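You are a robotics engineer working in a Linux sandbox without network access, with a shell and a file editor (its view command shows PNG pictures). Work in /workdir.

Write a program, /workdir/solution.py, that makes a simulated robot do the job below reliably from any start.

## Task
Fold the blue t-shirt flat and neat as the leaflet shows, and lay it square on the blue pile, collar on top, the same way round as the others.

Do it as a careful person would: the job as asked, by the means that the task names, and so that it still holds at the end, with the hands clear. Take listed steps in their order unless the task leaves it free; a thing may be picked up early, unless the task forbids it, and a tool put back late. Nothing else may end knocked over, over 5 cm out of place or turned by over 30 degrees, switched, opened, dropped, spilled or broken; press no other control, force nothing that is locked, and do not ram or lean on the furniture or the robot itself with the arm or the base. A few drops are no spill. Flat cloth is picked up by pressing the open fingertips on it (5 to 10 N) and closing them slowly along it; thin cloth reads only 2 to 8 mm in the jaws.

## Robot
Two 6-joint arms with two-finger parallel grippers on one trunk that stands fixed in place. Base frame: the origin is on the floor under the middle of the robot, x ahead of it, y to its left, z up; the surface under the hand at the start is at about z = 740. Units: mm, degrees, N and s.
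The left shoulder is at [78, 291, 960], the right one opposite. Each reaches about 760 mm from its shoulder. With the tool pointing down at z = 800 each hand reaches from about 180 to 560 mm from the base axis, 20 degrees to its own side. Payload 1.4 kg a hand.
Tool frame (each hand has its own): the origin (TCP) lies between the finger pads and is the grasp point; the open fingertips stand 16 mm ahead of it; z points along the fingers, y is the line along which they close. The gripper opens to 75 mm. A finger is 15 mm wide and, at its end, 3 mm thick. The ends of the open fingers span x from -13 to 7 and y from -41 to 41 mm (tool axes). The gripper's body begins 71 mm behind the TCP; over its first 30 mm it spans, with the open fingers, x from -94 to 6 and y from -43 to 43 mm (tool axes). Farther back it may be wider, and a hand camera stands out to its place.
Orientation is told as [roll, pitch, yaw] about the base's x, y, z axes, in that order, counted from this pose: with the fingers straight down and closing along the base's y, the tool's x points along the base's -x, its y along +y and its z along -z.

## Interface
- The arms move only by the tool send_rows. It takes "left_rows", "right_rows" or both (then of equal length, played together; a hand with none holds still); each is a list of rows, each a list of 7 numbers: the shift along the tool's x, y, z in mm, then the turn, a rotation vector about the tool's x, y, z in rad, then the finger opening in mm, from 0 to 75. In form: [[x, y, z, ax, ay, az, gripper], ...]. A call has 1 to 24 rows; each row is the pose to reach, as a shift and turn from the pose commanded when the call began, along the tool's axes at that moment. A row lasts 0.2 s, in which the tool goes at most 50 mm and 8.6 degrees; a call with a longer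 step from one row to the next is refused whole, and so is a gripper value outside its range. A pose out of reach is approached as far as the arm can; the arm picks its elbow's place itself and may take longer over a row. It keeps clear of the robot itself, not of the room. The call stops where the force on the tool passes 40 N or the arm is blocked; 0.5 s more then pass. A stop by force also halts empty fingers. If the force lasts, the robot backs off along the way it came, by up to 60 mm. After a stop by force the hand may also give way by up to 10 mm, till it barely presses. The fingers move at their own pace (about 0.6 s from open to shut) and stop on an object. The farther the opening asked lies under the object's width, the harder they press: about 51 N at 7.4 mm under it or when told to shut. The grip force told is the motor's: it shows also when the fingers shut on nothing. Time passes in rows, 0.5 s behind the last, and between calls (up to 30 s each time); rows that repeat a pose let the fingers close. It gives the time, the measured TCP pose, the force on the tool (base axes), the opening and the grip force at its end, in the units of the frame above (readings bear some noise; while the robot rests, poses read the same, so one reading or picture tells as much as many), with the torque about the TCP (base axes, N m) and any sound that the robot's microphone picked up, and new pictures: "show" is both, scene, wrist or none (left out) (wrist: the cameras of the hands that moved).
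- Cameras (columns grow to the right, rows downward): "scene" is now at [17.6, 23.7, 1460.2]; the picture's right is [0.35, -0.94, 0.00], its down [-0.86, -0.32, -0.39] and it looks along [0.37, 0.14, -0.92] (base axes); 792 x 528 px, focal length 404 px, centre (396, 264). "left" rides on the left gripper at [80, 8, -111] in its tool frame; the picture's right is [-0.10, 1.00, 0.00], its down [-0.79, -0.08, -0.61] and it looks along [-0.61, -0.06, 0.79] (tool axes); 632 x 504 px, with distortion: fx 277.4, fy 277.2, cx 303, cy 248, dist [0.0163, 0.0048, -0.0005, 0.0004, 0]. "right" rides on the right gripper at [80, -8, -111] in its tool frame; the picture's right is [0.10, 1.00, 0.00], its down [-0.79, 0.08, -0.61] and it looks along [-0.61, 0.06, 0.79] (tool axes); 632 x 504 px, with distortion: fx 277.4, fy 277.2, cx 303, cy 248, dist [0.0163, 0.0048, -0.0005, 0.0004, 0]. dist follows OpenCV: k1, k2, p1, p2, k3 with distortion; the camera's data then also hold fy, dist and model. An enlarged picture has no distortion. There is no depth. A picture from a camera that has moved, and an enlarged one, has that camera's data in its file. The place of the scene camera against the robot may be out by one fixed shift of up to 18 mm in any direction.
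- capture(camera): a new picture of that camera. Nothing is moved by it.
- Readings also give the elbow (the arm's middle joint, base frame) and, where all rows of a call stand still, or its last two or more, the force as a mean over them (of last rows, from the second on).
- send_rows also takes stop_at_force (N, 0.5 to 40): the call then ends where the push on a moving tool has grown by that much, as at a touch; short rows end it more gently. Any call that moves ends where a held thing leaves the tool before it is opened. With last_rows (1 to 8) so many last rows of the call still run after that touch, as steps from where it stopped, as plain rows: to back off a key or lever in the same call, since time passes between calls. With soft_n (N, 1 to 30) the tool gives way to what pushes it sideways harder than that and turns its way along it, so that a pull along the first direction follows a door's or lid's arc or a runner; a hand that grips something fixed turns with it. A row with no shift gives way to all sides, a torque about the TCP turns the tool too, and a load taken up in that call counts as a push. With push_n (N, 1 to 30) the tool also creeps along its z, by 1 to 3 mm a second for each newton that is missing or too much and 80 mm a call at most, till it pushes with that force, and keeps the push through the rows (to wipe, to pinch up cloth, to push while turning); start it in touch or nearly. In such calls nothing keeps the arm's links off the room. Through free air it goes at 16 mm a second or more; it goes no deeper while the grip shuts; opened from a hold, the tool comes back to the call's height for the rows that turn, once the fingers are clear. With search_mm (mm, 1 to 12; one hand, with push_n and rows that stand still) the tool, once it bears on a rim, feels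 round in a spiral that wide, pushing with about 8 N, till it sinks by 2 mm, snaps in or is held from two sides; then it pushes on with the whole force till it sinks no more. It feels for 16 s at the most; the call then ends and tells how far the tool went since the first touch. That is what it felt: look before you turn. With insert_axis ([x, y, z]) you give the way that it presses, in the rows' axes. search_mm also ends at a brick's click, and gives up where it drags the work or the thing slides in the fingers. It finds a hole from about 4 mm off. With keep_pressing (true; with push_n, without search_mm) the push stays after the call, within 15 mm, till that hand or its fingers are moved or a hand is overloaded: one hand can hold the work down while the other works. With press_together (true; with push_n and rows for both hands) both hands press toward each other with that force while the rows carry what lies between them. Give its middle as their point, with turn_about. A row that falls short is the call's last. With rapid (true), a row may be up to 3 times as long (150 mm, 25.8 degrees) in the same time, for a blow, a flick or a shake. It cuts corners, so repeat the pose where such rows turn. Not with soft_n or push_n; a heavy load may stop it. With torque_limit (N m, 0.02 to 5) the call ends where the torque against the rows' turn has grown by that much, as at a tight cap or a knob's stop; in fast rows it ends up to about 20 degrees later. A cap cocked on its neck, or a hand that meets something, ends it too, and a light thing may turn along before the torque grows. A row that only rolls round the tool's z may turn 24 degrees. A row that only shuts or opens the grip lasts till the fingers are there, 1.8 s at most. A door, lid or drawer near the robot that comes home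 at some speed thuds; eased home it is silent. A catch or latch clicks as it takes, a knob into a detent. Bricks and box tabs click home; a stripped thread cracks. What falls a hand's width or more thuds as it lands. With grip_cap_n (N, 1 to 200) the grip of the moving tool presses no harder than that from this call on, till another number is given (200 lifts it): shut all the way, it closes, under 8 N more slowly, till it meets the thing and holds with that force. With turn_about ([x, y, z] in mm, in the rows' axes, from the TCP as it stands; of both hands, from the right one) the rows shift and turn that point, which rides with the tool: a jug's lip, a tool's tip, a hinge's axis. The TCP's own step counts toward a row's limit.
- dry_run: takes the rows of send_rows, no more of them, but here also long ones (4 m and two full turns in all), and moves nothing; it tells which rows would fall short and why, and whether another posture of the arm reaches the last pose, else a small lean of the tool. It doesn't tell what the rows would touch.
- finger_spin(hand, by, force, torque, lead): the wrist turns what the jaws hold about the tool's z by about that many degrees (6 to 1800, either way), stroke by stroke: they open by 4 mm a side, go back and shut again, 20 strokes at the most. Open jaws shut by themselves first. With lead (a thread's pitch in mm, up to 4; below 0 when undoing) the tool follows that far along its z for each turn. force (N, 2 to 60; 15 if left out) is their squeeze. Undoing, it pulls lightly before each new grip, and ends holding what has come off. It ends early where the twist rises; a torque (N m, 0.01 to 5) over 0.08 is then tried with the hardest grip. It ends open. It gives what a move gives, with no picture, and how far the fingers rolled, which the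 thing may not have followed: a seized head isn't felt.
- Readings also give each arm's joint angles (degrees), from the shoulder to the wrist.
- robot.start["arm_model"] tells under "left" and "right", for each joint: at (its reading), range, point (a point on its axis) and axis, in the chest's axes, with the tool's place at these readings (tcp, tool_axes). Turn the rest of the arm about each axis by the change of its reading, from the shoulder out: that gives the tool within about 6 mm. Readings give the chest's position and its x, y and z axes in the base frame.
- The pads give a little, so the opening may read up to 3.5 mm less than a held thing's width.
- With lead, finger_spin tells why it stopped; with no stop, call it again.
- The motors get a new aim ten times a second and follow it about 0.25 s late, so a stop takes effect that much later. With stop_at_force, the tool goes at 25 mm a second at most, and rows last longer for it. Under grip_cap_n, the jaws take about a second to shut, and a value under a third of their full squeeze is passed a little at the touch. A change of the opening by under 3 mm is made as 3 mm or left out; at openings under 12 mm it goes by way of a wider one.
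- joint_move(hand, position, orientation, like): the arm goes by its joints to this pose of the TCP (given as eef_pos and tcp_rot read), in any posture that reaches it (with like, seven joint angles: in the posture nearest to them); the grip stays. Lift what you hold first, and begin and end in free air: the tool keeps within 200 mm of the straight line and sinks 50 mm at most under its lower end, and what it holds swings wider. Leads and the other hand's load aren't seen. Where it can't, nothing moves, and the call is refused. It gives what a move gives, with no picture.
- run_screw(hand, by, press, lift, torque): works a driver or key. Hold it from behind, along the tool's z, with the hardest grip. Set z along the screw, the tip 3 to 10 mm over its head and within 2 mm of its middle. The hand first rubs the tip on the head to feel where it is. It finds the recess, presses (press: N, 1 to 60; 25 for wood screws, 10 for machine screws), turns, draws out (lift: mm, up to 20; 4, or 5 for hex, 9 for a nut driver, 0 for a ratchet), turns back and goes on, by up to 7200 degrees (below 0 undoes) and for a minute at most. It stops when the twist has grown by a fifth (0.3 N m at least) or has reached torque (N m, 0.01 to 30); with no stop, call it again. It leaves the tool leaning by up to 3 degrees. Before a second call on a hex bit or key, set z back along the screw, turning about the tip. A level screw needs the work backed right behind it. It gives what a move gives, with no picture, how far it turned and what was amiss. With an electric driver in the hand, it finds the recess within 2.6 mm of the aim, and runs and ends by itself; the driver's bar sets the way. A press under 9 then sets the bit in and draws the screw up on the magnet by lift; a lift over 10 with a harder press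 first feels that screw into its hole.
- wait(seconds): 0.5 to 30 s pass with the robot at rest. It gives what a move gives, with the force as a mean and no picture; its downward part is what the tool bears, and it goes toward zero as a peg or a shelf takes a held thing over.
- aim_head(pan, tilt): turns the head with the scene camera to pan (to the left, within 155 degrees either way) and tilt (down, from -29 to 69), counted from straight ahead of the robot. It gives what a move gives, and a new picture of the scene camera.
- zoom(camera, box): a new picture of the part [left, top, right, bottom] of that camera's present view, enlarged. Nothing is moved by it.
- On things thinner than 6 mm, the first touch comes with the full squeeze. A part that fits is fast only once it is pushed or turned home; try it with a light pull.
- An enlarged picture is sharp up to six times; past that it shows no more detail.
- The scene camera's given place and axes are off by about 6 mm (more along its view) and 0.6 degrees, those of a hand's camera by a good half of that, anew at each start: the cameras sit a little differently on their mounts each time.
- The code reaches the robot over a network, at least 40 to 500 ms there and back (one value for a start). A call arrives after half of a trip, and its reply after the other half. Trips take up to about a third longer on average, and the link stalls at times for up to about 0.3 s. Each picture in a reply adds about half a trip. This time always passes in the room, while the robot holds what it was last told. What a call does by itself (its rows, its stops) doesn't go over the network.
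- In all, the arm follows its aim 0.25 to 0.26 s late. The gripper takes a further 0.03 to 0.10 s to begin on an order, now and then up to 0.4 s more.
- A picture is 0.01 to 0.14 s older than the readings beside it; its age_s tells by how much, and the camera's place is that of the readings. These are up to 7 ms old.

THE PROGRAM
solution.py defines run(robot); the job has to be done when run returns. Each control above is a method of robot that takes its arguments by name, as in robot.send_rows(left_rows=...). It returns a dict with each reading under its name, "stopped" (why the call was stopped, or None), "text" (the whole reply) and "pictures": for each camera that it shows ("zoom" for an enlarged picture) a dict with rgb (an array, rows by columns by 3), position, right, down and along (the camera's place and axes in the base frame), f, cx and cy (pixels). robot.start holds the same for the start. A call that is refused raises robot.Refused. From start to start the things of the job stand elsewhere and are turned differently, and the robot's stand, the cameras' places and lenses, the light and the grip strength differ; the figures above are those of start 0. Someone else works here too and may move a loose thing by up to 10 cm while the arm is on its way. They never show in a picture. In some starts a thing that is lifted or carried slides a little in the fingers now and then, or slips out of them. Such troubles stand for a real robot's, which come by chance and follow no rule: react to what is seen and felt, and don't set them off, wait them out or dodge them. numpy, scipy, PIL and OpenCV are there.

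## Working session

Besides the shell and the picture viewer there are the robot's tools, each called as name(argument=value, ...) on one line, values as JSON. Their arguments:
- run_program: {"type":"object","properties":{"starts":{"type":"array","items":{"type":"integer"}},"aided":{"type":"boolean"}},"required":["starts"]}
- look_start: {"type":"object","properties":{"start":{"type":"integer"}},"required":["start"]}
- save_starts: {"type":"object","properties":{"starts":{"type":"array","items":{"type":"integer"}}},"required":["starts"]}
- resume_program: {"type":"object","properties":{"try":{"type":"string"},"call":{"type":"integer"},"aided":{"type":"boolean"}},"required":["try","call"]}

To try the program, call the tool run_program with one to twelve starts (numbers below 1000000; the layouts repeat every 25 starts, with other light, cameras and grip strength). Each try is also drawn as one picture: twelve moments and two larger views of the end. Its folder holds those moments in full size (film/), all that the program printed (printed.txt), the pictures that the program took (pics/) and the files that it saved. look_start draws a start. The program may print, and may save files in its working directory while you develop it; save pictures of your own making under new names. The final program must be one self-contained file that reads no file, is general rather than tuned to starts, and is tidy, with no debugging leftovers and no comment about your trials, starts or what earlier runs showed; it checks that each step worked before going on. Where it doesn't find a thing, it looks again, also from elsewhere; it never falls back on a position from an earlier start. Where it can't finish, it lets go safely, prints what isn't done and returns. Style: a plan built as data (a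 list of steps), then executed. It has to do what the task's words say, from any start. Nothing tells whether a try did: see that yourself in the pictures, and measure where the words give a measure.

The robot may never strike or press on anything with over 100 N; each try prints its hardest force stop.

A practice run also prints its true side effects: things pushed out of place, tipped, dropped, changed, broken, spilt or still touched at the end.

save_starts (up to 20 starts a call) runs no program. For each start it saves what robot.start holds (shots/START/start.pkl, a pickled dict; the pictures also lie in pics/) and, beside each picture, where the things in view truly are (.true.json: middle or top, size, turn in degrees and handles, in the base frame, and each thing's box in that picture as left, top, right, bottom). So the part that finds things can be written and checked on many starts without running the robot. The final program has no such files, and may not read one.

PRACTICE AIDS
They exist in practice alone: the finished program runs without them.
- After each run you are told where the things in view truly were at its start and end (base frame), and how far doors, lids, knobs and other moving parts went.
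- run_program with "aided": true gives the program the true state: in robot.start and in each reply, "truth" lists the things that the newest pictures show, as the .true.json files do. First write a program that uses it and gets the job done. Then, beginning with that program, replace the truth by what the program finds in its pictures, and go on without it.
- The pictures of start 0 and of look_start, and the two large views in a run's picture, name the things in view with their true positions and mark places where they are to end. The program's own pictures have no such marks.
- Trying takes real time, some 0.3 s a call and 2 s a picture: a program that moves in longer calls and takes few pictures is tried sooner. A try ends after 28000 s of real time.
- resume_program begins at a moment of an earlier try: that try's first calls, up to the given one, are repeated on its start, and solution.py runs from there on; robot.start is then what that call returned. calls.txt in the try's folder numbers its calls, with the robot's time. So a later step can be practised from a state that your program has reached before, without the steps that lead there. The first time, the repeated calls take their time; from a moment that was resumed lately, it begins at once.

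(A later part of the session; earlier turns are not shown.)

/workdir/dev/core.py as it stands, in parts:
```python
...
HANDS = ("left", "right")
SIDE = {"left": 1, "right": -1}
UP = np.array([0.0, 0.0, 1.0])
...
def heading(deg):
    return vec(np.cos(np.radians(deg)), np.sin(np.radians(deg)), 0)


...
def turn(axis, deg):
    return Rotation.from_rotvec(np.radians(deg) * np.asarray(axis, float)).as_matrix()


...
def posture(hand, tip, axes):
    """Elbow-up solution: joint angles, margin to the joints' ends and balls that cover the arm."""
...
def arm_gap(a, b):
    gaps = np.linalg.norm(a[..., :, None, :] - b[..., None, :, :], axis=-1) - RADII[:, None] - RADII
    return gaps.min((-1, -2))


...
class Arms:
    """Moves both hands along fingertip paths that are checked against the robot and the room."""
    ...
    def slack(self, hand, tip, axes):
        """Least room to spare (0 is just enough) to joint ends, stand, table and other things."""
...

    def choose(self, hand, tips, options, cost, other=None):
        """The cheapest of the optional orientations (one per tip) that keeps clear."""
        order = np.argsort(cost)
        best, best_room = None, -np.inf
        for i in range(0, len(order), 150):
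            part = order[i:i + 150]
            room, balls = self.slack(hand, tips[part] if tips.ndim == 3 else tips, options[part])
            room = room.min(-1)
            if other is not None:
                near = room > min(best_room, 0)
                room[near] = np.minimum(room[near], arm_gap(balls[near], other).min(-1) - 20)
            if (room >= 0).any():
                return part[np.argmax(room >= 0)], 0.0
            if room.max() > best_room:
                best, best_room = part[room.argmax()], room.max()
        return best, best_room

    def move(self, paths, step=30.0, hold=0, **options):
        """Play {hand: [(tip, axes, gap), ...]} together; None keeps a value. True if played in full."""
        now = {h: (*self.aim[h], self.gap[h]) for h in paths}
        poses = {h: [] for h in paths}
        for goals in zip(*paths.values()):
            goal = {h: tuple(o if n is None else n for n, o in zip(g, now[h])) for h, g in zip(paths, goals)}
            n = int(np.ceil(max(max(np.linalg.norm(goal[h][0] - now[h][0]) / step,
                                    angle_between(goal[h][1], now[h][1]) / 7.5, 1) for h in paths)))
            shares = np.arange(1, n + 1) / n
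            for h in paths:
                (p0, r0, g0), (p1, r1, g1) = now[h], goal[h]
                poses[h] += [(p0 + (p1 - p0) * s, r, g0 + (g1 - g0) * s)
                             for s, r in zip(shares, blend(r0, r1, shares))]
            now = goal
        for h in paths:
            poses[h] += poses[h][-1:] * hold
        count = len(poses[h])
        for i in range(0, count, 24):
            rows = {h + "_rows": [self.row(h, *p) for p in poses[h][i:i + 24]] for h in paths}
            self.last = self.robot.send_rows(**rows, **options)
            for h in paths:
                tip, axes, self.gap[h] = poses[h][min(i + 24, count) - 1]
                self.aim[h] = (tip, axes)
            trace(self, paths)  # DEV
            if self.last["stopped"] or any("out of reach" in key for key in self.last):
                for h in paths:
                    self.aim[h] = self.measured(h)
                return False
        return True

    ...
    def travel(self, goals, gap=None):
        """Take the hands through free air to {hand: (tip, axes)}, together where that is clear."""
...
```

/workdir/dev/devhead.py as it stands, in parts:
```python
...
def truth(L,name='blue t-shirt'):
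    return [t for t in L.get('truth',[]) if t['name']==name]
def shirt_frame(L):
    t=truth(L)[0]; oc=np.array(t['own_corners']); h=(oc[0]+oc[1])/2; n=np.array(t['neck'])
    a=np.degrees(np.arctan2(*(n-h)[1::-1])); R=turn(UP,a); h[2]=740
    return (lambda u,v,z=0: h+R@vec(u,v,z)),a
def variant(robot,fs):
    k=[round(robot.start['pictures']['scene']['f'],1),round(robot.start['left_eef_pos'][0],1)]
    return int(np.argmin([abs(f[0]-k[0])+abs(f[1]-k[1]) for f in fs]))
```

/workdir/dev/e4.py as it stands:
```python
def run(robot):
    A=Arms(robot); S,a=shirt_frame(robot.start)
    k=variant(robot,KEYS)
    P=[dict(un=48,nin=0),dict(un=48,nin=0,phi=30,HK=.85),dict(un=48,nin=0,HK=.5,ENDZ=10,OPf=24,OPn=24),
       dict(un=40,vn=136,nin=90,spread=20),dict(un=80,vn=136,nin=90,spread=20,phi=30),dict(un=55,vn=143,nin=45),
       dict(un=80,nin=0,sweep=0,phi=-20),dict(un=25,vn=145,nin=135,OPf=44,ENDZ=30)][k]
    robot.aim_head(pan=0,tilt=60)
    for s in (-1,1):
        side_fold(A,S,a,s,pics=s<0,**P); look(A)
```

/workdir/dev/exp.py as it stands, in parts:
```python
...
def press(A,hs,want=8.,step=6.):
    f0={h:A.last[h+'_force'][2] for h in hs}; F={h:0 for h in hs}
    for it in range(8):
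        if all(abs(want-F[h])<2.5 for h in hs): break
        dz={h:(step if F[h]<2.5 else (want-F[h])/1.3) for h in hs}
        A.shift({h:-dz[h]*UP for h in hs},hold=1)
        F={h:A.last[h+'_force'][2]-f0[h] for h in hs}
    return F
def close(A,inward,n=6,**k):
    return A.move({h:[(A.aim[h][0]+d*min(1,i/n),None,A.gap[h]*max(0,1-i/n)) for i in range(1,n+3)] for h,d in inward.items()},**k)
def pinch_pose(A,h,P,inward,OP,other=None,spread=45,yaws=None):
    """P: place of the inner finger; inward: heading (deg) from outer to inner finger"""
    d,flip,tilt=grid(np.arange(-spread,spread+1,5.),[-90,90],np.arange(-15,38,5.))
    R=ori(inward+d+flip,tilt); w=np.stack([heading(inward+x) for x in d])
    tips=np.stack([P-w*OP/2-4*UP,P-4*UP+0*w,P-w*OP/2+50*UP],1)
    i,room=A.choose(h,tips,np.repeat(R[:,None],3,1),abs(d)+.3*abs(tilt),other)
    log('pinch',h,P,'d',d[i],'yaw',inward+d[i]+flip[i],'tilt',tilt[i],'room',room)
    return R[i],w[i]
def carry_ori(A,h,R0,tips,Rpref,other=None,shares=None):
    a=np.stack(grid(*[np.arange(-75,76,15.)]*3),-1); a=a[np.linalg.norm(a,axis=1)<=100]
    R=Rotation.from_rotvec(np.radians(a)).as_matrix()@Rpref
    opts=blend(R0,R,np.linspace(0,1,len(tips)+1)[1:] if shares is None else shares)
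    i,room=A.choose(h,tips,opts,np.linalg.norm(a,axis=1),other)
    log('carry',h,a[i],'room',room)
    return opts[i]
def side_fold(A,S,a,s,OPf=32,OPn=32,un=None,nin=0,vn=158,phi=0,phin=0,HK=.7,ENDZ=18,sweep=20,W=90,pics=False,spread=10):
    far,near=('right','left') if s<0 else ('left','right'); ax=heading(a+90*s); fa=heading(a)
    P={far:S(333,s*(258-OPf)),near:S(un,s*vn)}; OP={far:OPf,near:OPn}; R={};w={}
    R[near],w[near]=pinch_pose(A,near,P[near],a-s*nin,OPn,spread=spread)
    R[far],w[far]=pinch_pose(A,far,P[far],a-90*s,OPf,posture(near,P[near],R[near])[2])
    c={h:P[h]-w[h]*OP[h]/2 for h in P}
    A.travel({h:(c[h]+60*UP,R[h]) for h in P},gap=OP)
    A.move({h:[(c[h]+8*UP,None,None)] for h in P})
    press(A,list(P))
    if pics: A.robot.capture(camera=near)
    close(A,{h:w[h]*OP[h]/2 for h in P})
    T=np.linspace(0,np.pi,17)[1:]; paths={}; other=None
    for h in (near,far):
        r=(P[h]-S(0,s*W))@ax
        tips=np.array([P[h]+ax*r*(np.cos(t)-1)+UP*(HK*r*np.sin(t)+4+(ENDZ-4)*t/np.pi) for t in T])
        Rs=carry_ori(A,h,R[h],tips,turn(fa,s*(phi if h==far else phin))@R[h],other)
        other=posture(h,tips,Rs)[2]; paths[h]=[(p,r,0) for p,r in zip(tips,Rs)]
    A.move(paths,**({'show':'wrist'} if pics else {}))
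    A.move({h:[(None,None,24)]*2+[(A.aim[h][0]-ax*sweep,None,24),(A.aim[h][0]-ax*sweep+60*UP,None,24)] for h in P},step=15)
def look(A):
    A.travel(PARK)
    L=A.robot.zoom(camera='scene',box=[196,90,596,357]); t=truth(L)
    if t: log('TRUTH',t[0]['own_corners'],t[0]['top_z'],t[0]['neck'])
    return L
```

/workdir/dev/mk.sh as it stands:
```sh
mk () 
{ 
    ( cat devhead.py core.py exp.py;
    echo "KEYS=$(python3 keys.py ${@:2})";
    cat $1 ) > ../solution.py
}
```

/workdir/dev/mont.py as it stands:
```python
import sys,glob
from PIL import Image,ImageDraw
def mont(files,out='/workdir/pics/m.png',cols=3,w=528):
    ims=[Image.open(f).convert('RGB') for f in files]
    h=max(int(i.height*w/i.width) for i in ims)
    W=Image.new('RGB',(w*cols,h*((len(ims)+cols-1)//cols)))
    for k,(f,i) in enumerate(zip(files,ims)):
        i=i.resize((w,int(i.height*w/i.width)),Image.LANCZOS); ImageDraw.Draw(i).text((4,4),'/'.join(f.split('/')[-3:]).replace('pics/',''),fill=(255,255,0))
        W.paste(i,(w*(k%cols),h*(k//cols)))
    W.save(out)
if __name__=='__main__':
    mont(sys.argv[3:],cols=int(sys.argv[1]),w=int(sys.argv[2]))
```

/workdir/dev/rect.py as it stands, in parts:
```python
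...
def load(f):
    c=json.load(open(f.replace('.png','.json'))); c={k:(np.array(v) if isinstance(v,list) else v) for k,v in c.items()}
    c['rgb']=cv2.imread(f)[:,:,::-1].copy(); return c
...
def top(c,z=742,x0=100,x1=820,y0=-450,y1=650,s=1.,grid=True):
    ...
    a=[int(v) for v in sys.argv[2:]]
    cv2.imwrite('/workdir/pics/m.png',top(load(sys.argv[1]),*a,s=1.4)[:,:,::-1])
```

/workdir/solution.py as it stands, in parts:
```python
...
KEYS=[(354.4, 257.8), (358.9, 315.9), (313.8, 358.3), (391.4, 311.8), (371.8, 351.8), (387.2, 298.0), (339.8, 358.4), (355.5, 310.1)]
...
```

```bash
cd /workdir/dev; python3 - <<'E'
s=open('core.py').read()
a=s.index('    def choose('); b=s.index('    def move(')
s=s[:a]+'''    def choose(self, hand, tips, options, cost, other=None):
        """Index and spare room of the best run of orientations (one per tip): cheap and roomy."""
        order = np.argsort(cost)
        best = (np.inf, None, None)
        for i in range(0, len(order), 100):
            part = order[i:i + 100]
            if cost[part[0]] >= best[0]:
                break
            room, balls = self.slack(hand, tips[part] if tips.ndim == 3 else tips, options[part])
            room = room.min(-1)
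            if other is not None:
                keep = room > -25
                room[keep] = np.minimum(room[keep], (arm_gap(balls[keep], other).min(-1) - 20) / 2)
            total = cost[part] + 0.6 * np.maximum(18 - room, 0) + 20 * np.maximum(-room, 0)
            best = min(best, (total.min(), part[total.argmin()], room[total.argmin()]), key=lambda b: b[0])
        return best[1:]

'''+s[b:]
open('core.py','w').write(s)
s=open('exp.py').read()
s=s.replace("R[near],w[near]=pinch_pose(A,near,P[near],a-s*nin,OPn,spread=spread)","R[far],w[far]=pinch_pose(A,far,P[far],a-90*s,OPf)\n    R[near],w[near]=pinch_pose(A,near,P[near],a-s*nin,OPn,posture(far,P[far],R[far])[2],spread=spread)")
s=s.replace("for h in (near,far):","for h in (far,near,far):")
open('exp.py','w').write(s)
E
. mk.sh; mk e4.py 1 3 11 16 21 26 28 36; for k in 1 3 11 16 21 26 28 36; do python3 fake.py $k | tail -4; grep -E "pinch left|carry.*room -|lack [^-0]" log.txt | head -4; done
```

```text
start 1 sim t 52 cpu 0.6
pinch left [ 244.3 -157.6  740. ] d 0.0 yaw -90.06593297378866 tilt 25.0 room 0.33428415132351574
pinch left [529.8 226.1 740. ] d 0.0 yaw -0.06593297378866225 tilt 5.0 room 43.453911909925864
pinch left [529.8 226.1 740. ] d 0.0 yaw -0.06593297378866225 tilt 5.0 room 16.47156331211434
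start 3 sim t 49 cpu 0.6
pinch left [ 244.3 -157.6  740. ] d 0.0 yaw -90.06593297378866 tilt 25.0 room 0.33428415132351574
pinch left [529.8 226.1 740. ] d 0.0 yaw -0.06593297378866225 tilt 5.0 room 43.453911909925864
pinch left [529.8 226.1 740. ] d 0.0 yaw -0.06593297378866225 tilt 5.0 room 16.47156331211434
start 11 sim t 49 cpu 0.5
pinch left [ 244.3 -157.6  740. ] d 0.0 yaw -90.06593297378866 tilt 30.0 room 4.341976158057406
pinch left [529.8 234.1 740. ] d 0.0 yaw -0.06593297378866225 tilt 5.0 room 43.453911909925864
pinch left [529.8 234.1 740. ] d 0.0 yaw -0.06593297378866225 tilt 5.0 room 17.993095095405423
start 16 sim t 46 cpu 0.5
pinch left [ 237.2 -136.5  740. ] d 5.0 yaw 5.066008933368707 tilt -10.0 room 1.9144365546024105
pinch left [529.7 225.9 740. ] d 0.0 yaw 0.06600893336870683 tilt 5.0 room 43.453911909925864
pinch left [529.7 225.9 740. ] d 0.0 yaw 0.06600893336870683 tilt 0.0 room 10.510477917250725
start 21 sim t 52 cpu 0.6
pinch left [ 277.2 -136.4  740. ] d 15.0 yaw 195.06600893336872 tilt 25.0 room 0.5171768604514924
pinch left [529.7 225.9 740. ] d 0.0 yaw 0.06600893336870683 tilt 5.0 room 43.453911909925864
pinch left [529.7 225.9 740. ] d 0.0 yaw 0.06600893336870683 tilt 5.0 room 16.52429294225378
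FAKE t=32.0 right plate -2.3
FAKE t=32.2 right plate -1.4
FAKE t=32.4 right plate -0.5
start 26 sim t 46 cpu 0.5
pinch left [ 252.2 -143.4  740. ] d 0.0 yaw -44.93399106663129 tilt 0.0 room -11.738114403917962
pinch left [529.7 225.9 740. ] d 0.0 yaw 0.06600893336870683 tilt 5.0 room 43.453911909925864
pinch left [529.7 225.9 740. ] d 0.0 yaw 0.06600893336870683 tilt 10.0 room 9.663098461953027
start 28 sim t 48 cpu 0.6
pinch left [ 277.2 -158.4  740. ] d 0.0 yaw -89.9339910666313 tilt 30.0 room 8.268728381527843
pinch left [529.7 225.9 740. ] d 0.0 yaw 0.06600893336870683 tilt 5.0 room 43.453911909925864
pinch left [529.7 225.9 740. ] d 0.0 yaw 0.06600893336870683 tilt 5.0 room 24.610509570172525
start 36 sim t 46 cpu 0.6
pinch left [ 222.2 -145.5  740. ] d 0.0 yaw 45.06600893336872 tilt -15.0 room 10.032246133561706
pinch left [529.8 213.9 740. ] d 0.0 yaw 0.06600893336870683 tilt 5.0 room 43.453911909925864
pinch left [529.8 213.9 740. ] d 0.0 yaw 0.06600893336870683 tilt 5.0 room 27.805710546468305
```

```bash
cd /workdir/dev; sed -i 's/dict(un=55,vn=143,nin=45)/dict(un=72,vn=143,nin=45)/' e4.py; . mk.sh; mk e4.py 1 3 11 16 21 26 28 36; python3 fake.py 26
```

```text
start 26 sim t 46 cpu 0.6
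```

run_program(starts=[1,3,11,16,21,26,28,36], aided=true)

```text
start 1: the program ran to its end; ended at 56 s after 22 calls; force stops 0; side effects: none; picture: runs/010_start1/film.png
truly, at the start (base frame, mm): blue t-shirt middle [428.0, 0.0, 742.0], its own corners (two of the hem, then the upper outer ends) [[197.0, -166.0, 742.0], [196.0, 167.0, 742.0], [543.0, 253.0, 743.0], [543.0, -252.0, 743.0]], the middle of its top edge [631.0, 0.0, 742.0], 100% lying open; folded blue t-shirt middle [331.0, 367.0, 771.0], turned -70.0 degrees; folded blue t-shirt middle [340.0, 376.0, 750.0], turned -72.0 degrees
truly, at the end (base frame, mm): blue t-shirt middle [426.0, 7.0, 747.0], its own corners (two of the hem, then the upper outer ends) [[213.0, -2.0, 764.0], [204.0, 103.0, 752.0], [524.0, -56.0, 765.0], [536.0, 57.0, 759.0]], the middle of its top edge [626.0, -3.0, 742.0], 51% lying open; red pillar candle middle [237.0, 620.0, 771.0], turned 90.0 degrees; folded blue t-shirt middle [331.0, 367.0, 771.0], turned -70.0 degrees; folded blue t-shirt middle [340.0, 376.0, 750.0], turned -72.0 degrees; candle socket middle [237.0, 705.0, 748.0], turned 90.0 degrees; top frame middle [352.0, 660.0, 746.0], turned -90.0 degrees; lantern roof middle [497.0, 660.0, 772.0], turned -90.0 degrees; lantern base middle [357.0, 830.0, 752.0], turned -90.0 degrees

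start 3: the program ran to its end; ended at 54 s after 24 calls; force stops 0; side effects: none; picture: runs/010_start3/film.png
truly, at the start (base frame, mm): blue t-shirt middle [428.0, 0.0, 742.0], its own corners (two of the hem, then the upper outer ends) [[197.0, -166.0, 742.0], [196.0, 167.0, 742.0], [543.0, 253.0, 743.0], [543.0, -252.0, 743.0]], the middle of its top edge [631.0, 0.0, 742.0], 100% lying open; folded blue t-shirt middle [373.0, 442.0, 771.0], turned -115.0 degrees; folded blue t-shirt middle [382.0, 447.0, 750.0], turned -117.0 degrees
truly, at the end (base frame, mm): blue t-shirt middle [426.0, 5.0, 748.0], its own corners (two of the hem, then the upper outer ends) [[258.0, -154.0, 742.0], [193.0, 60.0, 758.0], [531.0, -52.0, 759.0], [516.0, 58.0, 753.0]], the middle of its top edge [626.0, -3.0, 742.0], 54% lying open; red pillar candle middle [237.0, 620.0, 771.0], turned 90.0 degrees; folded blue t-shirt middle [373.0, 442.0, 771.0], turned -115.0 degrees; folded blue t-shirt middle [382.0, 447.0, 750.0], turned -117.0 degrees; candle socket middle [237.0, 705.0, 748.0], turned 90.0 degrees; top frame middle [352.0, 660.0, 746.0], turned -90.0 degrees; lantern roof middle [497.0, 660.0, 772.0], turned -90.0 degrees; lantern base middle [357.0, 830.0, 752.0], turned -90.0 degrees

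start 11: the program ran to its end; ended at 56 s after 20 calls; force stops 0; side effects: none; picture: runs/010_start11/film.png
truly, at the start (base frame, mm): blue t-shirt middle [428.0, 0.0, 742.0], its own corners (two of the hem, then the upper outer ends) [[197.0, -166.0, 742.0], [196.0, 167.0, 742.0], [543.0, 253.0, 743.0], [543.0, -252.0, 743.0]], the middle of its top edge [631.0, 0.0, 742.0], 100% lying open; folded blue t-shirt middle [345.0, 402.0, 771.0], turned -78.0 degrees; folded blue t-shirt middle [355.0, 414.0, 750.0], turned -80.0 degrees; leaflet middle [725.0, 355.0, 873.0], turned -90.0 degrees
truly, at the end (base frame, mm): blue t-shirt middle [428.0, -6.0, 747.0], its own corners (two of the hem, then the upper outer ends) [[199.0, -76.0, 748.0], [204.0, 81.0, 747.0], [537.0, -63.0, 756.0], [530.0, 23.0, 753.0]], the middle of its top edge [629.0, -5.0, 742.0], 54% lying open; red pillar candle middle [237.0, 620.0, 771.0], turned 90.0 degrees; folded blue t-shirt middle [345.0, 402.0, 771.0], turned -78.0 degrees; folded blue t-shirt middle [355.0, 414.0, 750.0], turned -80.0 degrees; candle socket middle [237.0, 705.0, 748.0], turned 90.0 degrees; top frame middle [352.0, 660.0, 746.0], turned -90.0 degrees; lantern roof middle [497.0, 660.0, 772.0], turned -90.0 degrees; lantern base middle [357.0, 830.0, 752.0], turned -90.0 degrees

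start 16: the program ran to its end; ended at 47 s after 21 calls; force stops 0; side effects: none; picture: runs/010_start16/film.png
truly, at the start (base frame, mm): blue t-shirt middle [428.0, 0.0, 742.0], its own corners (two of the hem, then the upper outer ends) [[197.0, -167.0, 742.0], [197.0, 166.0, 742.0], [543.0, 252.0, 743.0], [543.0, -252.0, 743.0]], the middle of its top edge [631.0, 0.0, 742.0], 100% lying open; folded blue t-shirt middle [400.0, 425.0, 771.0], turned -108.0 degrees; folded blue t-shirt middle [410.0, 427.0, 750.0], turned -111.0 degrees
truly, at the end (base frame, mm): blue t-shirt middle [422.0, 5.0, 748.0], its own corners (two of the hem, then the upper outer ends) [[194.0, -16.0, 757.0], [203.0, 32.0, 763.0], [539.0, -58.0, 756.0], [519.0, -14.0, 750.0]], the middle of its top edge [624.0, -1.0, 742.0], 46% lying open; red pillar candle middle [237.0, 620.0, 771.0], turned 90.0 degrees; folded blue t-shirt middle [400.0, 425.0, 771.0], turned -108.0 degrees; folded blue t-shirt middle [410.0, 427.0, 750.0], turned -111.0 degrees; candle socket middle [237.0, 705.0, 748.0], turned 90.0 degrees; top frame middle [352.0, 660.0, 746.0], turned -90.0 degrees; lantern roof middle [497.0, 660.0, 772.0], turned -90.0 degrees; lantern base middle [357.0, 830.0, 752.0], turned -90.0 degrees

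start 21: the program ran to its end; ended at 51 s after 22 calls; force stops 0; side effects: none; picture: runs/010_start21/film.png
truly, at the start (base frame, mm): blue t-shirt middle [428.0, 0.0, 742.0], its own corners (two of the hem, then the upper outer ends) [[197.0, -167.0, 742.0], [197.0, 166.0, 742.0], [543.0, 252.0, 743.0], [543.0, -252.0, 743.0]], the middle of its top edge [631.0, 0.0, 742.0], 100% lying open; folded blue t-shirt middle [407.0, 397.0, 771.0], turned -100.0 degrees; folded blue t-shirt middle [416.0, 395.0, 750.0], turned -102.0 degrees; leaflet middle [718.0, 356.0, 873.0], turned -89.0 degrees
truly, at the end (base frame, mm): blue t-shirt middle [425.0, 9.0, 747.0], its own corners (two of the hem, then the upper outer ends) [[200.0, -36.0, 766.0], [204.0, 81.0, 747.0], [541.0, -58.0, 762.0], [513.0, 47.0, 750.0]], the middle of its top edge [626.0, -7.0, 742.0], 48% lying open; red pillar candle middle [237.0, 620.0, 771.0], turned 90.0 degrees; folded blue t-shirt middle [407.0, 397.0, 771.0], turned -100.0 degrees; candle socket middle [237.0, 705.0, 748.0], turned 90.0 degrees; folded blue t-shirt middle [416.0, 395.0, 750.0], turned -102.0 degrees; top frame middle [352.0, 660.0, 746.0], turned -90.0 degrees; lantern roof middle [497.0, 660.0, 772.0], turned -90.0 degrees; lantern base middle [357.0, 830.0, 752.0], turned -90.0 degrees

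start 26: the program ran to its end; ended at 62 s after 23 calls; force stops 0; side effects: none; picture: runs/010_start26/film.png
truly, at the start (base frame, mm): blue t-shirt middle [428.0, 0.0, 742.0], its own corners (two of the hem, then the upper outer ends) [[197.0, -167.0, 742.0], [197.0, 166.0, 742.0], [543.0, 252.0, 743.0], [543.0, -252.0, 743.0]], the middle of its top edge [631.0, 0.0, 742.0], 100% lying open; folded blue t-shirt middle [331.0, 366.0, 771.0], turned -70.0 degrees; folded blue t-shirt middle [340.0, 375.0, 750.0], turned -72.0 degrees
truly, at the end (base frame, mm): blue t-shirt middle [424.0, -3.0, 748.0], its own corners (two of the hem, then the upper outer ends) [[195.0, -39.0, 758.0], [247.0, 42.0, 761.0], [531.0, -57.0, 766.0], [527.0, 42.0, 758.0]], the middle of its top edge [624.0, -5.0, 742.0], 49% lying open; red pillar candle middle [237.0, 620.0, 771.0], turned 90.0 degrees; folded blue t-shirt middle [331.0, 366.0, 771.0], turned -70.0 degrees; folded blue t-shirt middle [340.0, 375.0, 750.0], turned -72.0 degrees; candle socket middle [237.0, 705.0, 748.0], turned 90.0 degrees; top frame middle [352.0, 660.0, 746.0], turned -90.0 degrees; lantern roof middle [497.0, 660.0, 772.0], turned -90.0 degrees; lantern base middle [357.0, 830.0, 752.0], turned -90.0 degrees

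start 28: the program ran to its end; ended at 47 s after 21 calls; force stops 0; side effects: none; picture: runs/010_start28/film.png
truly, at the start (base frame, mm): blue t-shirt middle [428.0, 0.0, 742.0], its own corners (two of the hem, then the upper outer ends) [[197.0, -167.0, 742.0], [197.0, 166.0, 742.0], [543.0, 252.0, 743.0], [543.0, -252.0, 743.0]], the middle of its top edge [631.0, 0.0, 742.0], 100% lying open; folded blue t-shirt middle [373.0, 442.0, 771.0], turned -115.0 degrees; folded blue t-shirt middle [382.0, 446.0, 750.0], turned -117.0 degrees; leaflet middle [737.0, 323.0, 873.0], turned -91.0 degrees
truly, at the end (base frame, mm): blue t-shirt middle [423.0, 2.0, 748.0], its own corners (two of the hem, then the upper outer ends) [[230.0, -115.0, 749.0], [196.0, 82.0, 747.0], [524.0, -56.0, 771.0], [520.0, 39.0, 758.0]], the middle of its top edge [626.0, -2.0, 742.0], 51% lying open; red pillar candle middle [237.0, 620.0, 771.0], turned 90.0 degrees; folded blue t-shirt middle [373.0, 442.0, 771.0], turned -115.0 degrees; folded blue t-shirt middle [382.0, 446.0, 750.0], turned -117.0 degrees; candle socket middle [237.0, 705.0, 748.0], turned 90.0 degrees; top frame middle [352.0, 660.0, 746.0], turned -90.0 degrees; lantern roof middle [497.0, 660.0, 772.0], turned -90.0 degrees; lantern base middle [357.0, 830.0, 752.0], turned -90.0 degrees

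start 36: the program ran to its end; ended at 50 s after 21 calls; force stops 0; side effects: none; picture: runs/010_start36/film.png
truly, at the start (base frame, mm): blue t-shirt middle [428.0, 0.0, 742.0], its own corners (two of the hem, then the upper outer ends) [[197.0, -167.0, 742.0], [197.0, 166.0, 742.0], [543.0, 252.0, 743.0], [543.0, -252.0, 743.0]], the middle of its top edge [631.0, 0.0, 742.0], 100% lying open; folded blue t-shirt middle [345.0, 402.0, 771.0], turned -78.0 degrees; folded blue t-shirt middle [355.0, 414.0, 750.0], turned -80.0 degrees
truly, at the end (base frame, mm): blue t-shirt middle [425.0, 9.0, 748.0], its own corners (two of the hem, then the upper outer ends) [[199.0, -17.0, 763.0], [245.0, 148.0, 742.0], [530.0, -54.0, 773.0], [518.0, 45.0, 751.0]], the middle of its top edge [624.0, -7.0, 742.0], 49% lying open; red pillar candle middle [237.0, 620.0, 771.0], turned 90.0 degrees; folded blue t-shirt middle [345.0, 402.0, 771.0], turned -78.0 degrees; folded blue t-shirt middle [355.0, 414.0, 750.0], turned -80.0 degrees; candle socket middle [237.0, 705.0, 748.0], turned 90.0 degrees; top frame middle [352.0, 660.0, 746.0], turned -90.0 degrees; lantern roof middle [497.0, 660.0, 772.0], turned -90.0 degrees; lantern base middle [357.0, 830.0, 752.0], turned -90.0 degrees
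```

```bash
cd /workdir/dev; cat > tops.py <<'E'
import sys,glob,re,cv2,numpy as np
from rect import *
# tops.py RUNPREFIX which(zoom idx list, comma) x0 x1 y0 y1 scale cols
run=sys.argv[1]; idx=[int(i) for i in sys.argv[2].split(',')]; x0,x1,y0,y1=map(int,sys.argv[3:7]); s=float(sys.argv[7]); cols=int(sys.argv[8]); z=float(sys.argv[9]) if len(sys.argv)>9 else 745
ims=[]
for d in sorted(glob.glob(f'/workdir/runs/{run}_*'),key=lambda d:int(re.findall(r'start(\d+)',d)[0])):
    fs=sorted(glob.glob(d+'/pics/*zoom.png'))
    for i in idx:
        try: im=top(load(fs[i]),z,x0,x1,y0,y1,s)
        except IndexError: im=np.zeros((len(np.arange(x1,x0,-1/s)),len(np.arange(y1,y0,-1/s)),3),np.uint8)
        im=(255*(im/255.)**.75).astype(np.uint8)
        cv2.putText(im,d.split('start')[1]+':'+str(i),(30,30),0,.6,(255,255,0),2); ims.append(im)
while len(ims)%cols: ims.append(ims[0]*0)
cv2.imwrite('/workdir/pics/m.png',np.vstack([np.hstack(ims[i:i+cols]) for i in range(0,len(ims),cols)])[:,:,::-1])
E
r=$(ls ../runs | tail -1 | cut -c1-3); python3 tops.py $r -1 160 680 -190 190 1 4; grep -E "TRUTH|>" ../runs/${r}_*/log.txt | cut -c9-200
```

```text
010_start1/log.txt:TRUTH [[217.0, -6.0, 766.0], [192.0, 155.0, 742.0], [539.0, 243.0, 742.0], [538.0, 61.0, 757.0]] 766.0 [626.0, -9.0, 742.0]
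010_start1/log.txt:TRUTH [[213.0, -2.0, 764.0], [204.0, 103.0, 752.0], [524.0, -56.0, 765.0], [536.0, 57.0, 759.0]] 767.0 [626.0, -3.0, 742.0]
010_start11/log.txt:TRUTH [[199.0, -82.0, 748.0], [195.0, 156.0, 742.0], [541.0, 245.0, 742.0], [536.0, 49.0, 755.0]] 765.0 [629.0, -7.0, 742.0]
010_start11/log.txt:TRUTH [[199.0, -76.0, 748.0], [204.0, 81.0, 747.0], [537.0, -63.0, 756.0], [530.0, 23.0, 753.0]] 766.0 [629.0, -5.0, 742.0]
010_start16/log.txt:TRUTH [[197.0, -20.0, 757.0], [196.0, 158.0, 742.0], [543.0, 241.0, 742.0], [524.0, -1.0, 765.0]] 775.0 [626.0, -12.0, 742.0]
010_start16/log.txt:TRUTH [[194.0, -16.0, 757.0], [203.0, 32.0, 763.0], [539.0, -58.0, 756.0], [519.0, -14.0, 750.0]] 768.0 [624.0, -1.0, 742.0]
010_start21/log.txt:TRUTH [[201.0, -46.0, 766.0], [199.0, 158.0, 742.0], [547.0, 240.0, 742.0], [517.0, 79.0, 769.0]] 769.0 [627.0, -15.0, 742.0]
010_start21/log.txt:TRUTH [[200.0, -36.0, 766.0], [204.0, 81.0, 747.0], [541.0, -58.0, 762.0], [513.0, 47.0, 750.0]] 767.0 [626.0, -7.0, 742.0]
010_start26/log.txt:  > left hand out of reach, approached as far as the arm can: row 6 (row 6: the arm would meet the other arm; short by 14.0 mm and 0.0 degrees)
010_start26/log.txt:TRUTH [[197.0, -41.0, 758.0], [198.0, 160.0, 742.0], [541.0, 241.0, 742.0], [531.0, 48.0, 760.0]] 764.0 [627.0, -12.0, 742.0]
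010_start26/log.txt:  > right hand out of reach, approached as far as the arm can: row 6 (row 6: the arm would meet the other arm; short by 12.0 mm and 0.0 degrees)
010_start26/log.txt:TRUTH [[195.0, -39.0, 758.0], [247.0, 42.0, 761.0], [531.0, -57.0, 766.0], [527.0, 42.0, 758.0]] 776.0 [624.0, -5.0, 742.0]
010_start28/log.txt:TRUTH [[229.0, -115.0, 749.0], [195.0, 157.0, 742.0], [540.0, 241.0, 742.0], [518.0, 64.0, 761.0]] 770.0 [626.0, -12.0, 742.0]
010_start28/log.txt:TRUTH [[230.0, -115.0, 749.0], [196.0, 82.0, 747.0], [524.0, -56.0, 771.0], [520.0, 39.0, 758.0]] 771.0 [626.0, -2.0, 742.0]
010_start3/log.txt:TRUTH [[257.0, -155.0, 742.0], [195.0, 158.0, 742.0], [540.0, 243.0, 742.0], [521.0, 65.0, 756.0]] 778.0 [626.0, -10.0, 742.0]
010_start3/log.txt:TRUTH [[258.0, -154.0, 742.0], [193.0, 60.0, 758.0], [531.0, -52.0, 759.0], [516.0, 58.0, 753.0]] 769.0 [626.0, -3.0, 742.0]
010_start36/log.txt:TRUTH [[198.0, -28.0, 762.0], [196.0, 158.0, 742.0], [545.0, 242.0, 742.0], [517.0, 65.0, 765.0]] 768.0 [624.0, -14.0, 742.0]
010_start36/log.txt:TRUTH [[199.0, -17.0, 763.0], [245.0, 148.0, 742.0], [530.0, -54.0, 773.0], [518.0, 45.0, 751.0]] 773.0 [624.0, -7.0, 742.0]
```

View /workdir/pics/m.png

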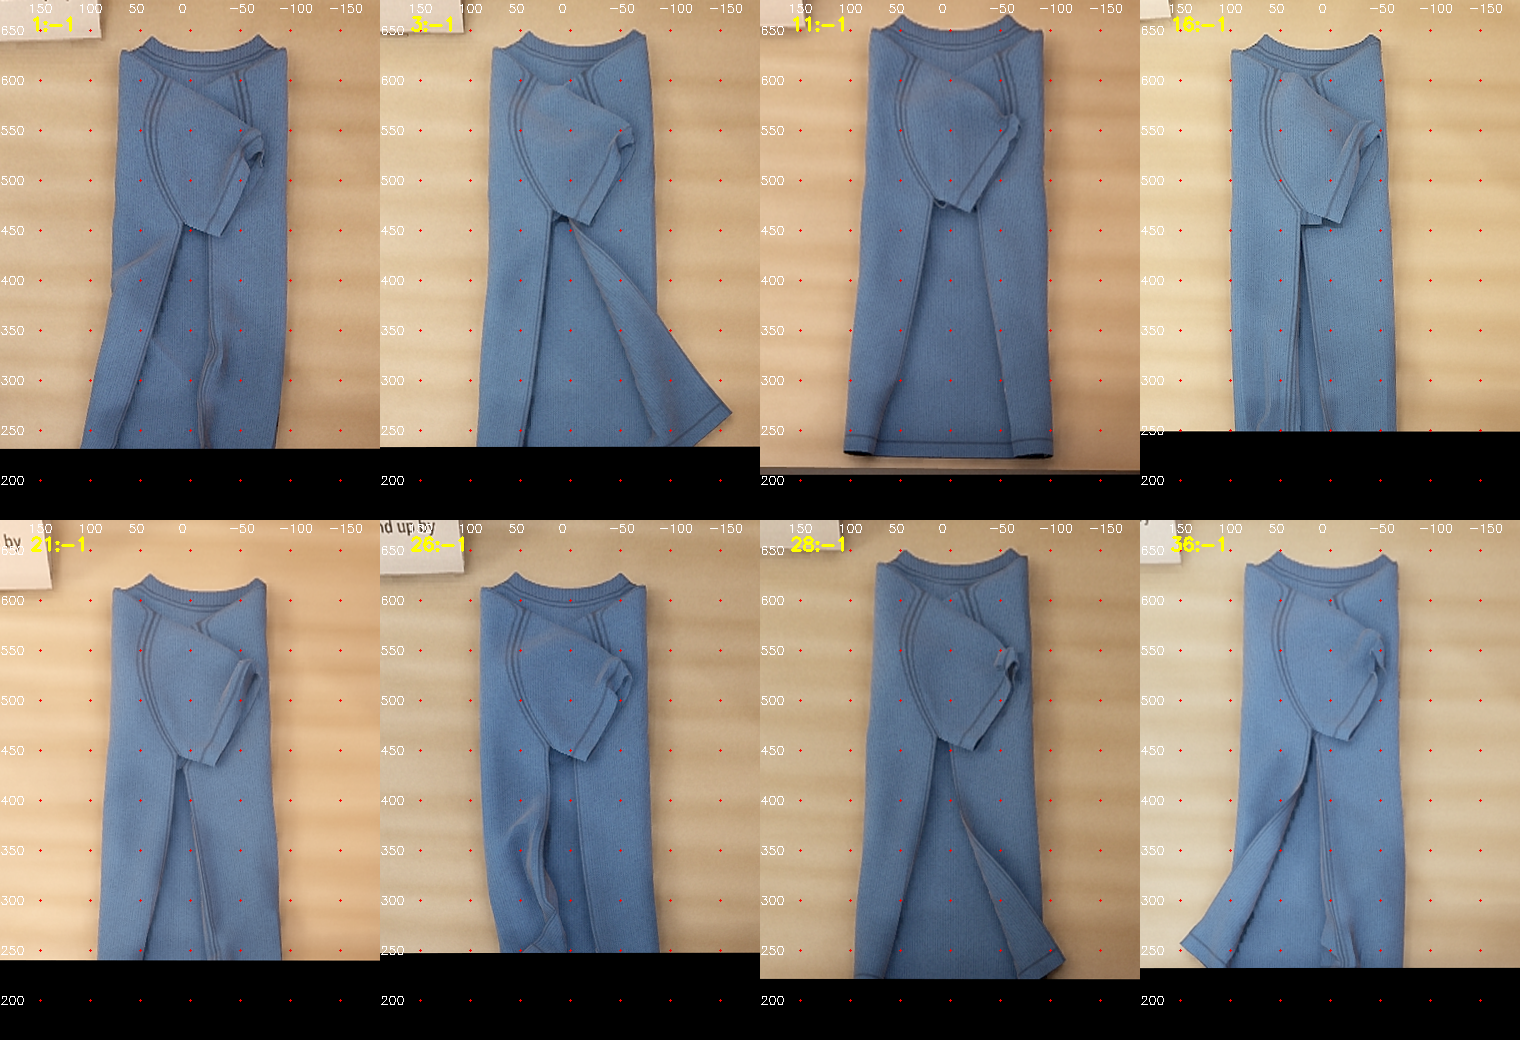

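```bash
cd /workdir/runs; for s in 1 3 11 16 21 26 28 36; do echo "== $s"; awk '/^carry/{c++; if(c%3==1){print p2; print p1}; if(c%3==0){getline;a=$0;getline; n=split(a,x," gap "); m=split($0,y," gap "); print "     end gaps",x[2],"|",y[2]}} {p2=p1;p1=$0}' 010_start$s/log.txt | sed 's/aim.*err/err/' | cut -c1-130; done; cd ..; python3 dev/mont.py 4 396 $(for s in 1 3 11 16 21 26 28 36; do ls runs/010_start$s/pics/*left.png | sed -n '2p;3p'; done)
```

```text
== 1
  t=17.0 r err [-1.  -6.1  5.3] ori [ 0.  5. -1.] F [-0.8, -1.9, 6.5] gap 2.5 gf 12.8
  t=17.0 l err [-1.6 -6.4  4.3] ori [-90.  26.  -0.] F [-1.1, 0.5, 3.1] gap 2.5 gf 10.2
     end gaps 2.5 gf 12.7 | 2.5 gf 9.6
  t=43.1 l err [0.6 3.  6. ] ori [-1.  5.  0.] F [1.5, 1.7, 9.9] gap 2.2 gf 50.3
  t=43.1 r err [-3.8  9.1  8.7] ori [90. 27.  1.] F [-2.6, -1.9, 9.3] gap 0.0 gf 38.4
     end gaps 2.2 gf 49.9 | 0.0 gf 39.0
== 3
  t=14.8 r err [-0.1 -5.6  6.2] ori [ 0.  5. -1.] F [-0.8, -1.6, 8.5] gap 1.9 gf 53.0
  t=14.8 l err [-1.2 -3.6  4. ] ori [-90.  26.  -0.] F [-0.8, 0.0, 1.5] gap 0.0 gf 40.6
     end gaps 1.9 gf 53.4 | 0.0 gf 40.8
  t=41.3 l err [-0.5  3.3  6.8] ori [-0.  5.  1.] F [-1.1, 1.8, 10.5] gap 2.2 gf 20.3
  t=41.3 r err [-15.3   1.    3.6] ori [88. 25.  4.] F [-4.9, -1.7, 5.9] gap 0.0 gf 41.4
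     end gaps 2.2 gf 20.0 | 0.0 gf 40.5
== 11
  t=15.3 r err [-1.5 -4.4  5.1] ori [ 0. -1. -1.] F [-2.8, -2.0, 5.3] gap 1.9 gf 22.9
  t=15.3 l err [-2.2 -8.8  6.5] ori [-90.  32.  -1.] F [-2.3, 0.0, 4.6] gap 0.0 gf 16.7
     end gaps 1.7 gf 21.9 | 0.0 gf 16.7
  t=42.1 l err [0.  3.2 5.2] ori [-0.  5.  1.] F [-1.3, 2.0, 7.3] gap 2.0 gf 31.4
  t=42.1 r err [-3.3  5.5  4.9] ori [90. 26.  1.] F [-2.2, -1.3, 6.0] gap 0.0 gf 9.7
     end gaps 1.9 gf 30.1 | 0.0 gf 9.4
== 16
  t=10.2 r err [-1.4 -4.5  5.5] ori [ 0. -0. -1.] F [-2.0, -1.8, 6.3] gap 1.7 gf 59.2
  t=10.2 l err [-2.2 -9.4  8.9] ori [  5. -11.  -2.] F [2.0, -1.8, 9.5] gap 3.1 gf 18.1
     end gaps 1.7 gf 59.2 | 3.1 gf 17.6
  t=34.4 l err [-1.6  3.6  7.3] ori [-0. -0.  1.] F [0.5, 1.2, 10.0] gap 1.7 gf 58.6
  t=34.4 r err [-2.2  6.9  7.4] ori [ -5. -11.   2.] F [2.5, 2.0, 8.3] gap 2.0 gf 58.8
     end gaps 1.7 gf 59.0 | 2.0 gf 58.9
== 21
  t=13.1 r err [-1.6 -6.6  7.3] ori [ 0. -1. -1.] F [-1.1, -2.4, 9.1] gap 1.9 gf 58.2
  t=13.1 l err [ 1.5 -6.3  9.3] ori [-165.   25.    1.] F [1.4, -1.3, 13.1] gap 2.1 gf 58.2
     end gaps 1.9 gf 57.9 | 1.9 gf 57.4
  t=39.1 l err [-1.3  5.1  5.6] ori [-1.  5.  1.] F [-1.6, 2.0, 7.0] gap 1.4 gf 58.4
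  t=39.1 r err [1.4 7.2 3.2] ori [176.  10.  -1.] F [-0.5, 2.2, 5.6] gap 0.0 gf 40.2
     end gaps 1.4 gf 58.2 | 0.0 gf 39.8
== 26
  t=11.7 r err [ 0.2 -4.5  5.7] ori [ 1. 10. -1.] F [-2.2, -1.7, 7.0] gap 1.7 gf 49.7
  t=11.7 l err [-4.1 -3.8  3.7] ori [-54.   5.  -1.] F [-1.2, -1.4, 5.8] gap 0.0 gf 38.7
     end gaps 1.7 gf 50.6 | 0.0 gf 38.3
  t=43.7 l err [1.5 1.9 5. ] ori [-0. 10.  0.] F [-1.1, 0.4, 6.8] gap 2.0 gf 49.8
  t=43.7 r err [-7.3  4.5  8.8] ori [55.  5.  2.] F [-2.8, 2.3, 12.0] gap 2.7 gf 50.0
     end gaps 2.0 gf 49.8 | 2.7 gf 50.1
== 28
  t=12.1 r err [ 0.9 -3.1  3.5] ori [ 1.  5. -0.] F [-0.4, -1.1, 2.9] gap 2.0 gf 53.6
  t=12.1 l err [-2.  -7.2  5. ] ori [-90.  32.  -1.] F [-0.9, 1.7, 5.5] gap 0.0 gf 40.2
     end gaps 2.0 gf 53.1 | 0.0 gf 40.6
  t=35.5 l err [0.  3.4 4.9] ori [-0.  5.  0.] F [-0.1, 1.4, 7.2] gap 2.0 gf 52.6
  t=35.5 r err [-19.6   0.4   3.8] ori [88. 30.  5.] F [-6.8, -4.8, 10.4] gap 0.0 gf 38.8
     end gaps 2.0 gf 53.1 | 0.0 gf 39.1
== 36
  t=11.2 r err [-1.3 -6.4  4.9] ori [ 0.  5. -1.] F [0.4, -2.2, 8.7] gap 3.2 gf 51.2
  t=11.2 l err [  2.5 -10.3   6.9] ori [ 45. -17.  -2.] F [1.9, -0.7, 5.2] gap 1.6 gf 51.3
     end gaps 3.2 gf 50.7 | 1.6 gf 50.8
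  t=37.4 l err [-1.6  5.9  7.4] ori [-0.  5.  1.] F [-1.4, 2.9, 11.1] gap 2.8 gf 49.3
  t=37.4 r err [1.5 9.8 8. ] ori [-44. -17.   2.] F [2.0, 0.4, 4.8] gap 0.0 gf 39.4
     end gaps 2.8 gf 49.1 | 0.0 gf 39.5
```

View /workdir/pics/m.png

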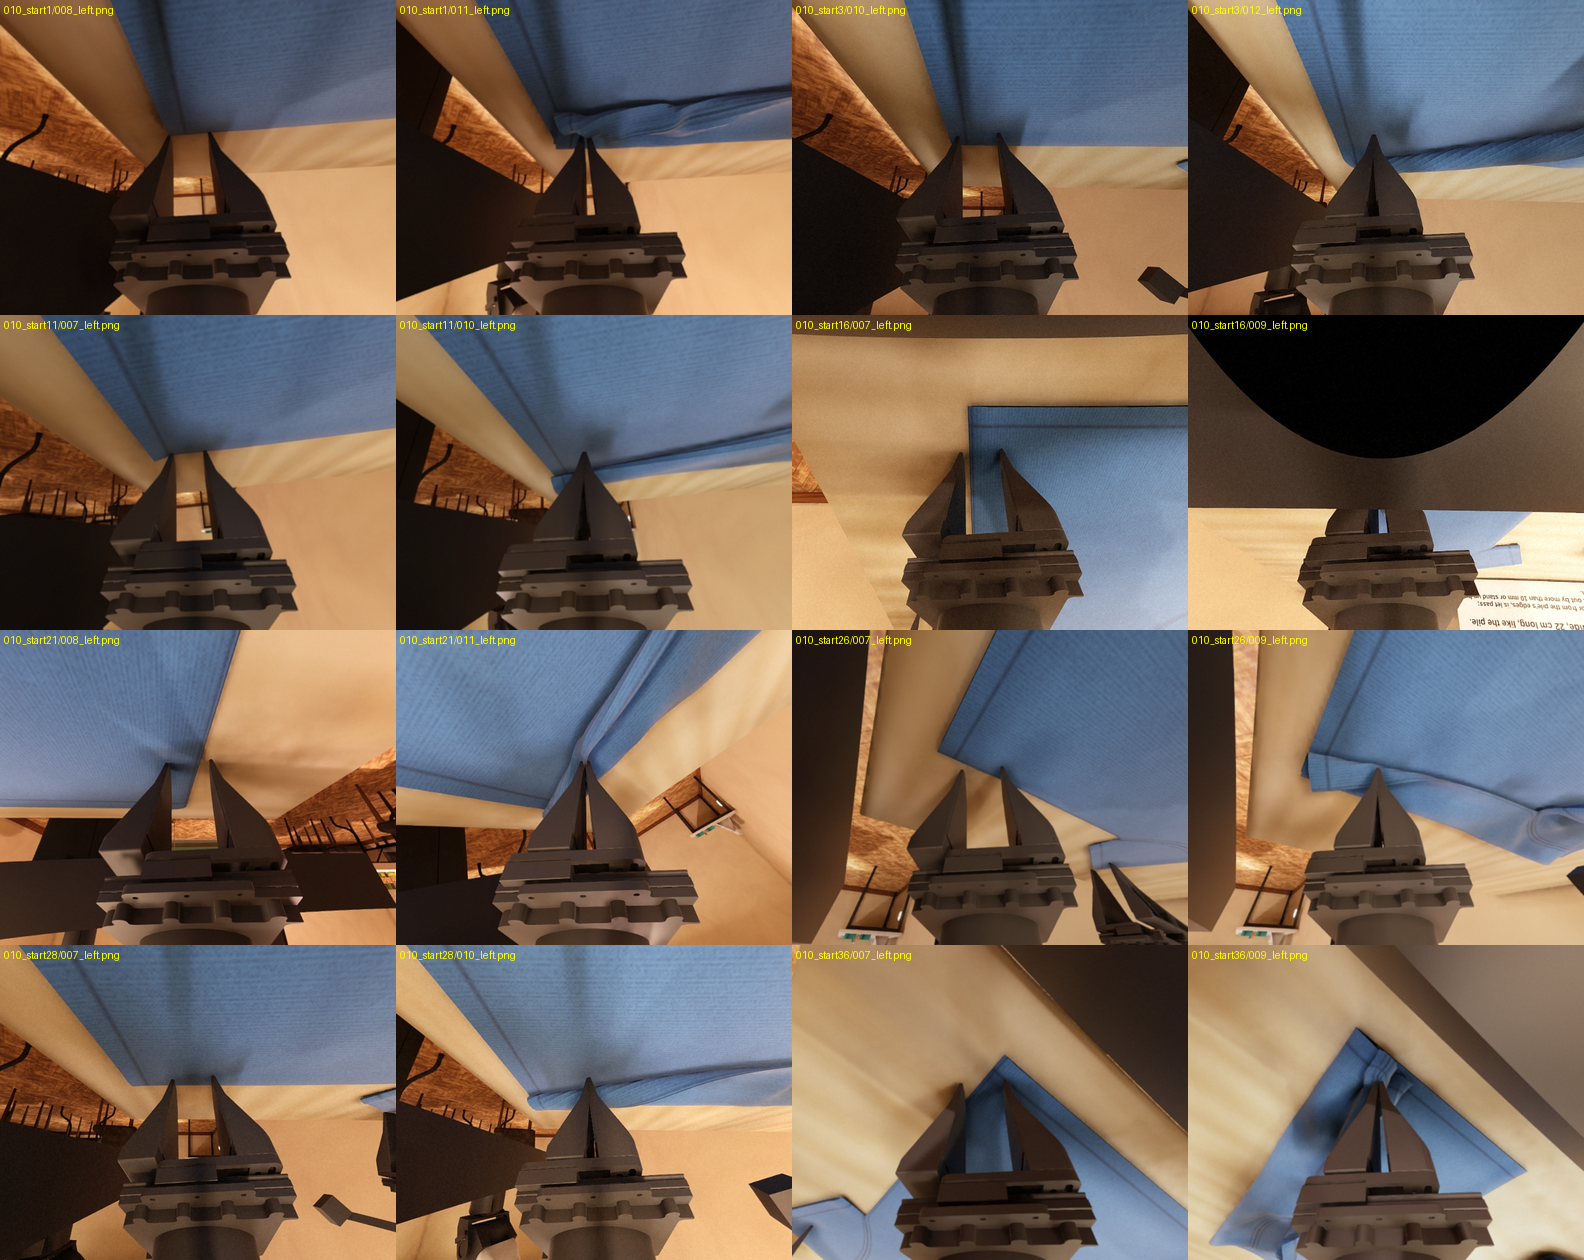

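```bash
cd /workdir/dev; cat >> exp.py <<'E'
def hem_fold(A,S,a,OP=40,ug=22,UE=393,HK=.85,ENDZ=35,phi=0,HW=90,nin=90,pics=False,sweep=0):
    fa=heading(a); P={};R={};w={}
    for h in HANDS:
        s=SIDE[h]; P[h]=S(ug+(OP/2)*np.cos(np.radians(nin)),s*(HW+4-OP))
    other=None
    for h in ('left','right','left'):
        R[h],w[h]=pinch_pose(A,h,P[h],a-SIDE[h]*nin,OP,other,spread=25); other=posture(h,P[h]-w[h]*OP/2,R[h])[2]
    c={h:P[h]-w[h]*OP/2 for h in P}
    A.travel({h:(c[h]+70*UP,R[h]) for h in P},gap={h:OP for h in P})
    A.move({h:[(c[h]+12*UP,None,None)] for h in P})
    press(A,list(P))
    if pics: A.robot.capture(camera='left')
    close(A,{h:w[h]*0 for h in P},n=7)
    T=np.linspace(0,np.pi,21)[1:]; paths={}; other=None
    for h in ('left','right','left'):
        r=(UE-ug)/2
        tips=np.array([c[h]+fa*r*(1-np.cos(t))+UP*(HK*r*np.sin(t)+4+(ENDZ-4)*t/np.pi) for t in T])
        Rs=carry_ori(A,h,R[h],tips,turn(heading(a+90),phi)@R[h],other)
        other=posture(h,tips,Rs)[2]; paths[h]=[(p,r,0) for p,r in zip(tips,Rs)]
    A.move(paths,**({'show':'both'} if pics else {}))
    A.move({h:[(None,None,30)]*2+[(A.aim[h][0]+fa*sweep+60*UP,None,30)] for h in P},step=15)
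E
cat > e5.py <<'E'
def run(robot):
    A=Arms(robot); S,a=shirt_frame(robot.start)
    k=variant(robot,KEYS)
    P=[dict(),dict(OP=50,HK=.7),dict(OP=32,ug=15,HK=.95),dict(OP=44,ug=35,UE=380,ENDZ=45)][k]
    robot.aim_head(pan=0,tilt=64)
    for s in (-1,1):
        t=truth(A.last); 
        side_fold(A,(lambda u,v,z=0:S(u,v-(9 if s>0 else 0),z)),a,s,un=35,vn=132,nin=90,spread=20,W=103,OPn=38,OPf=30,ENDZ=14,HK=.6)
    look(A)
    hem_fold(A,S,a,pics=True,**P); look(A)
E
. mk.sh; mk e5.py 1 3 11 16;  for k in 1 3 11 16; do python3 fake.py $k | tail -4; grep -E "room -|lack [^-0]" log.txt | head -4; done
```

```text
Failed no clear way for the arms
start 1 sim t 20 cpu 0.3
carry left [ 0.  0. 15.] room -0.5202930614741064
travel lack 32.83016075625449 [('left',), ('right',)]
Failed no clear way for the arms
start 3 sim t 20 cpu 0.3
carry left [ 0.  0. 15.] room -0.5202930614741064
travel lack 32.83016075625449 [('left',), ('right',)]
Failed no clear way for the arms
start 11 sim t 17 cpu 0.3
carry left [ 0.  0. 15.] room -0.5202930614741064
travel lack 32.83016075625449 [('left',), ('right',)]
Failed no clear way for the arms
start 16 sim t 16 cpu 0.3
carry left [0. 0. 0.] room -0.896494757116244
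travel lack 36.963734617132864 [('left',), ('right',)]
```

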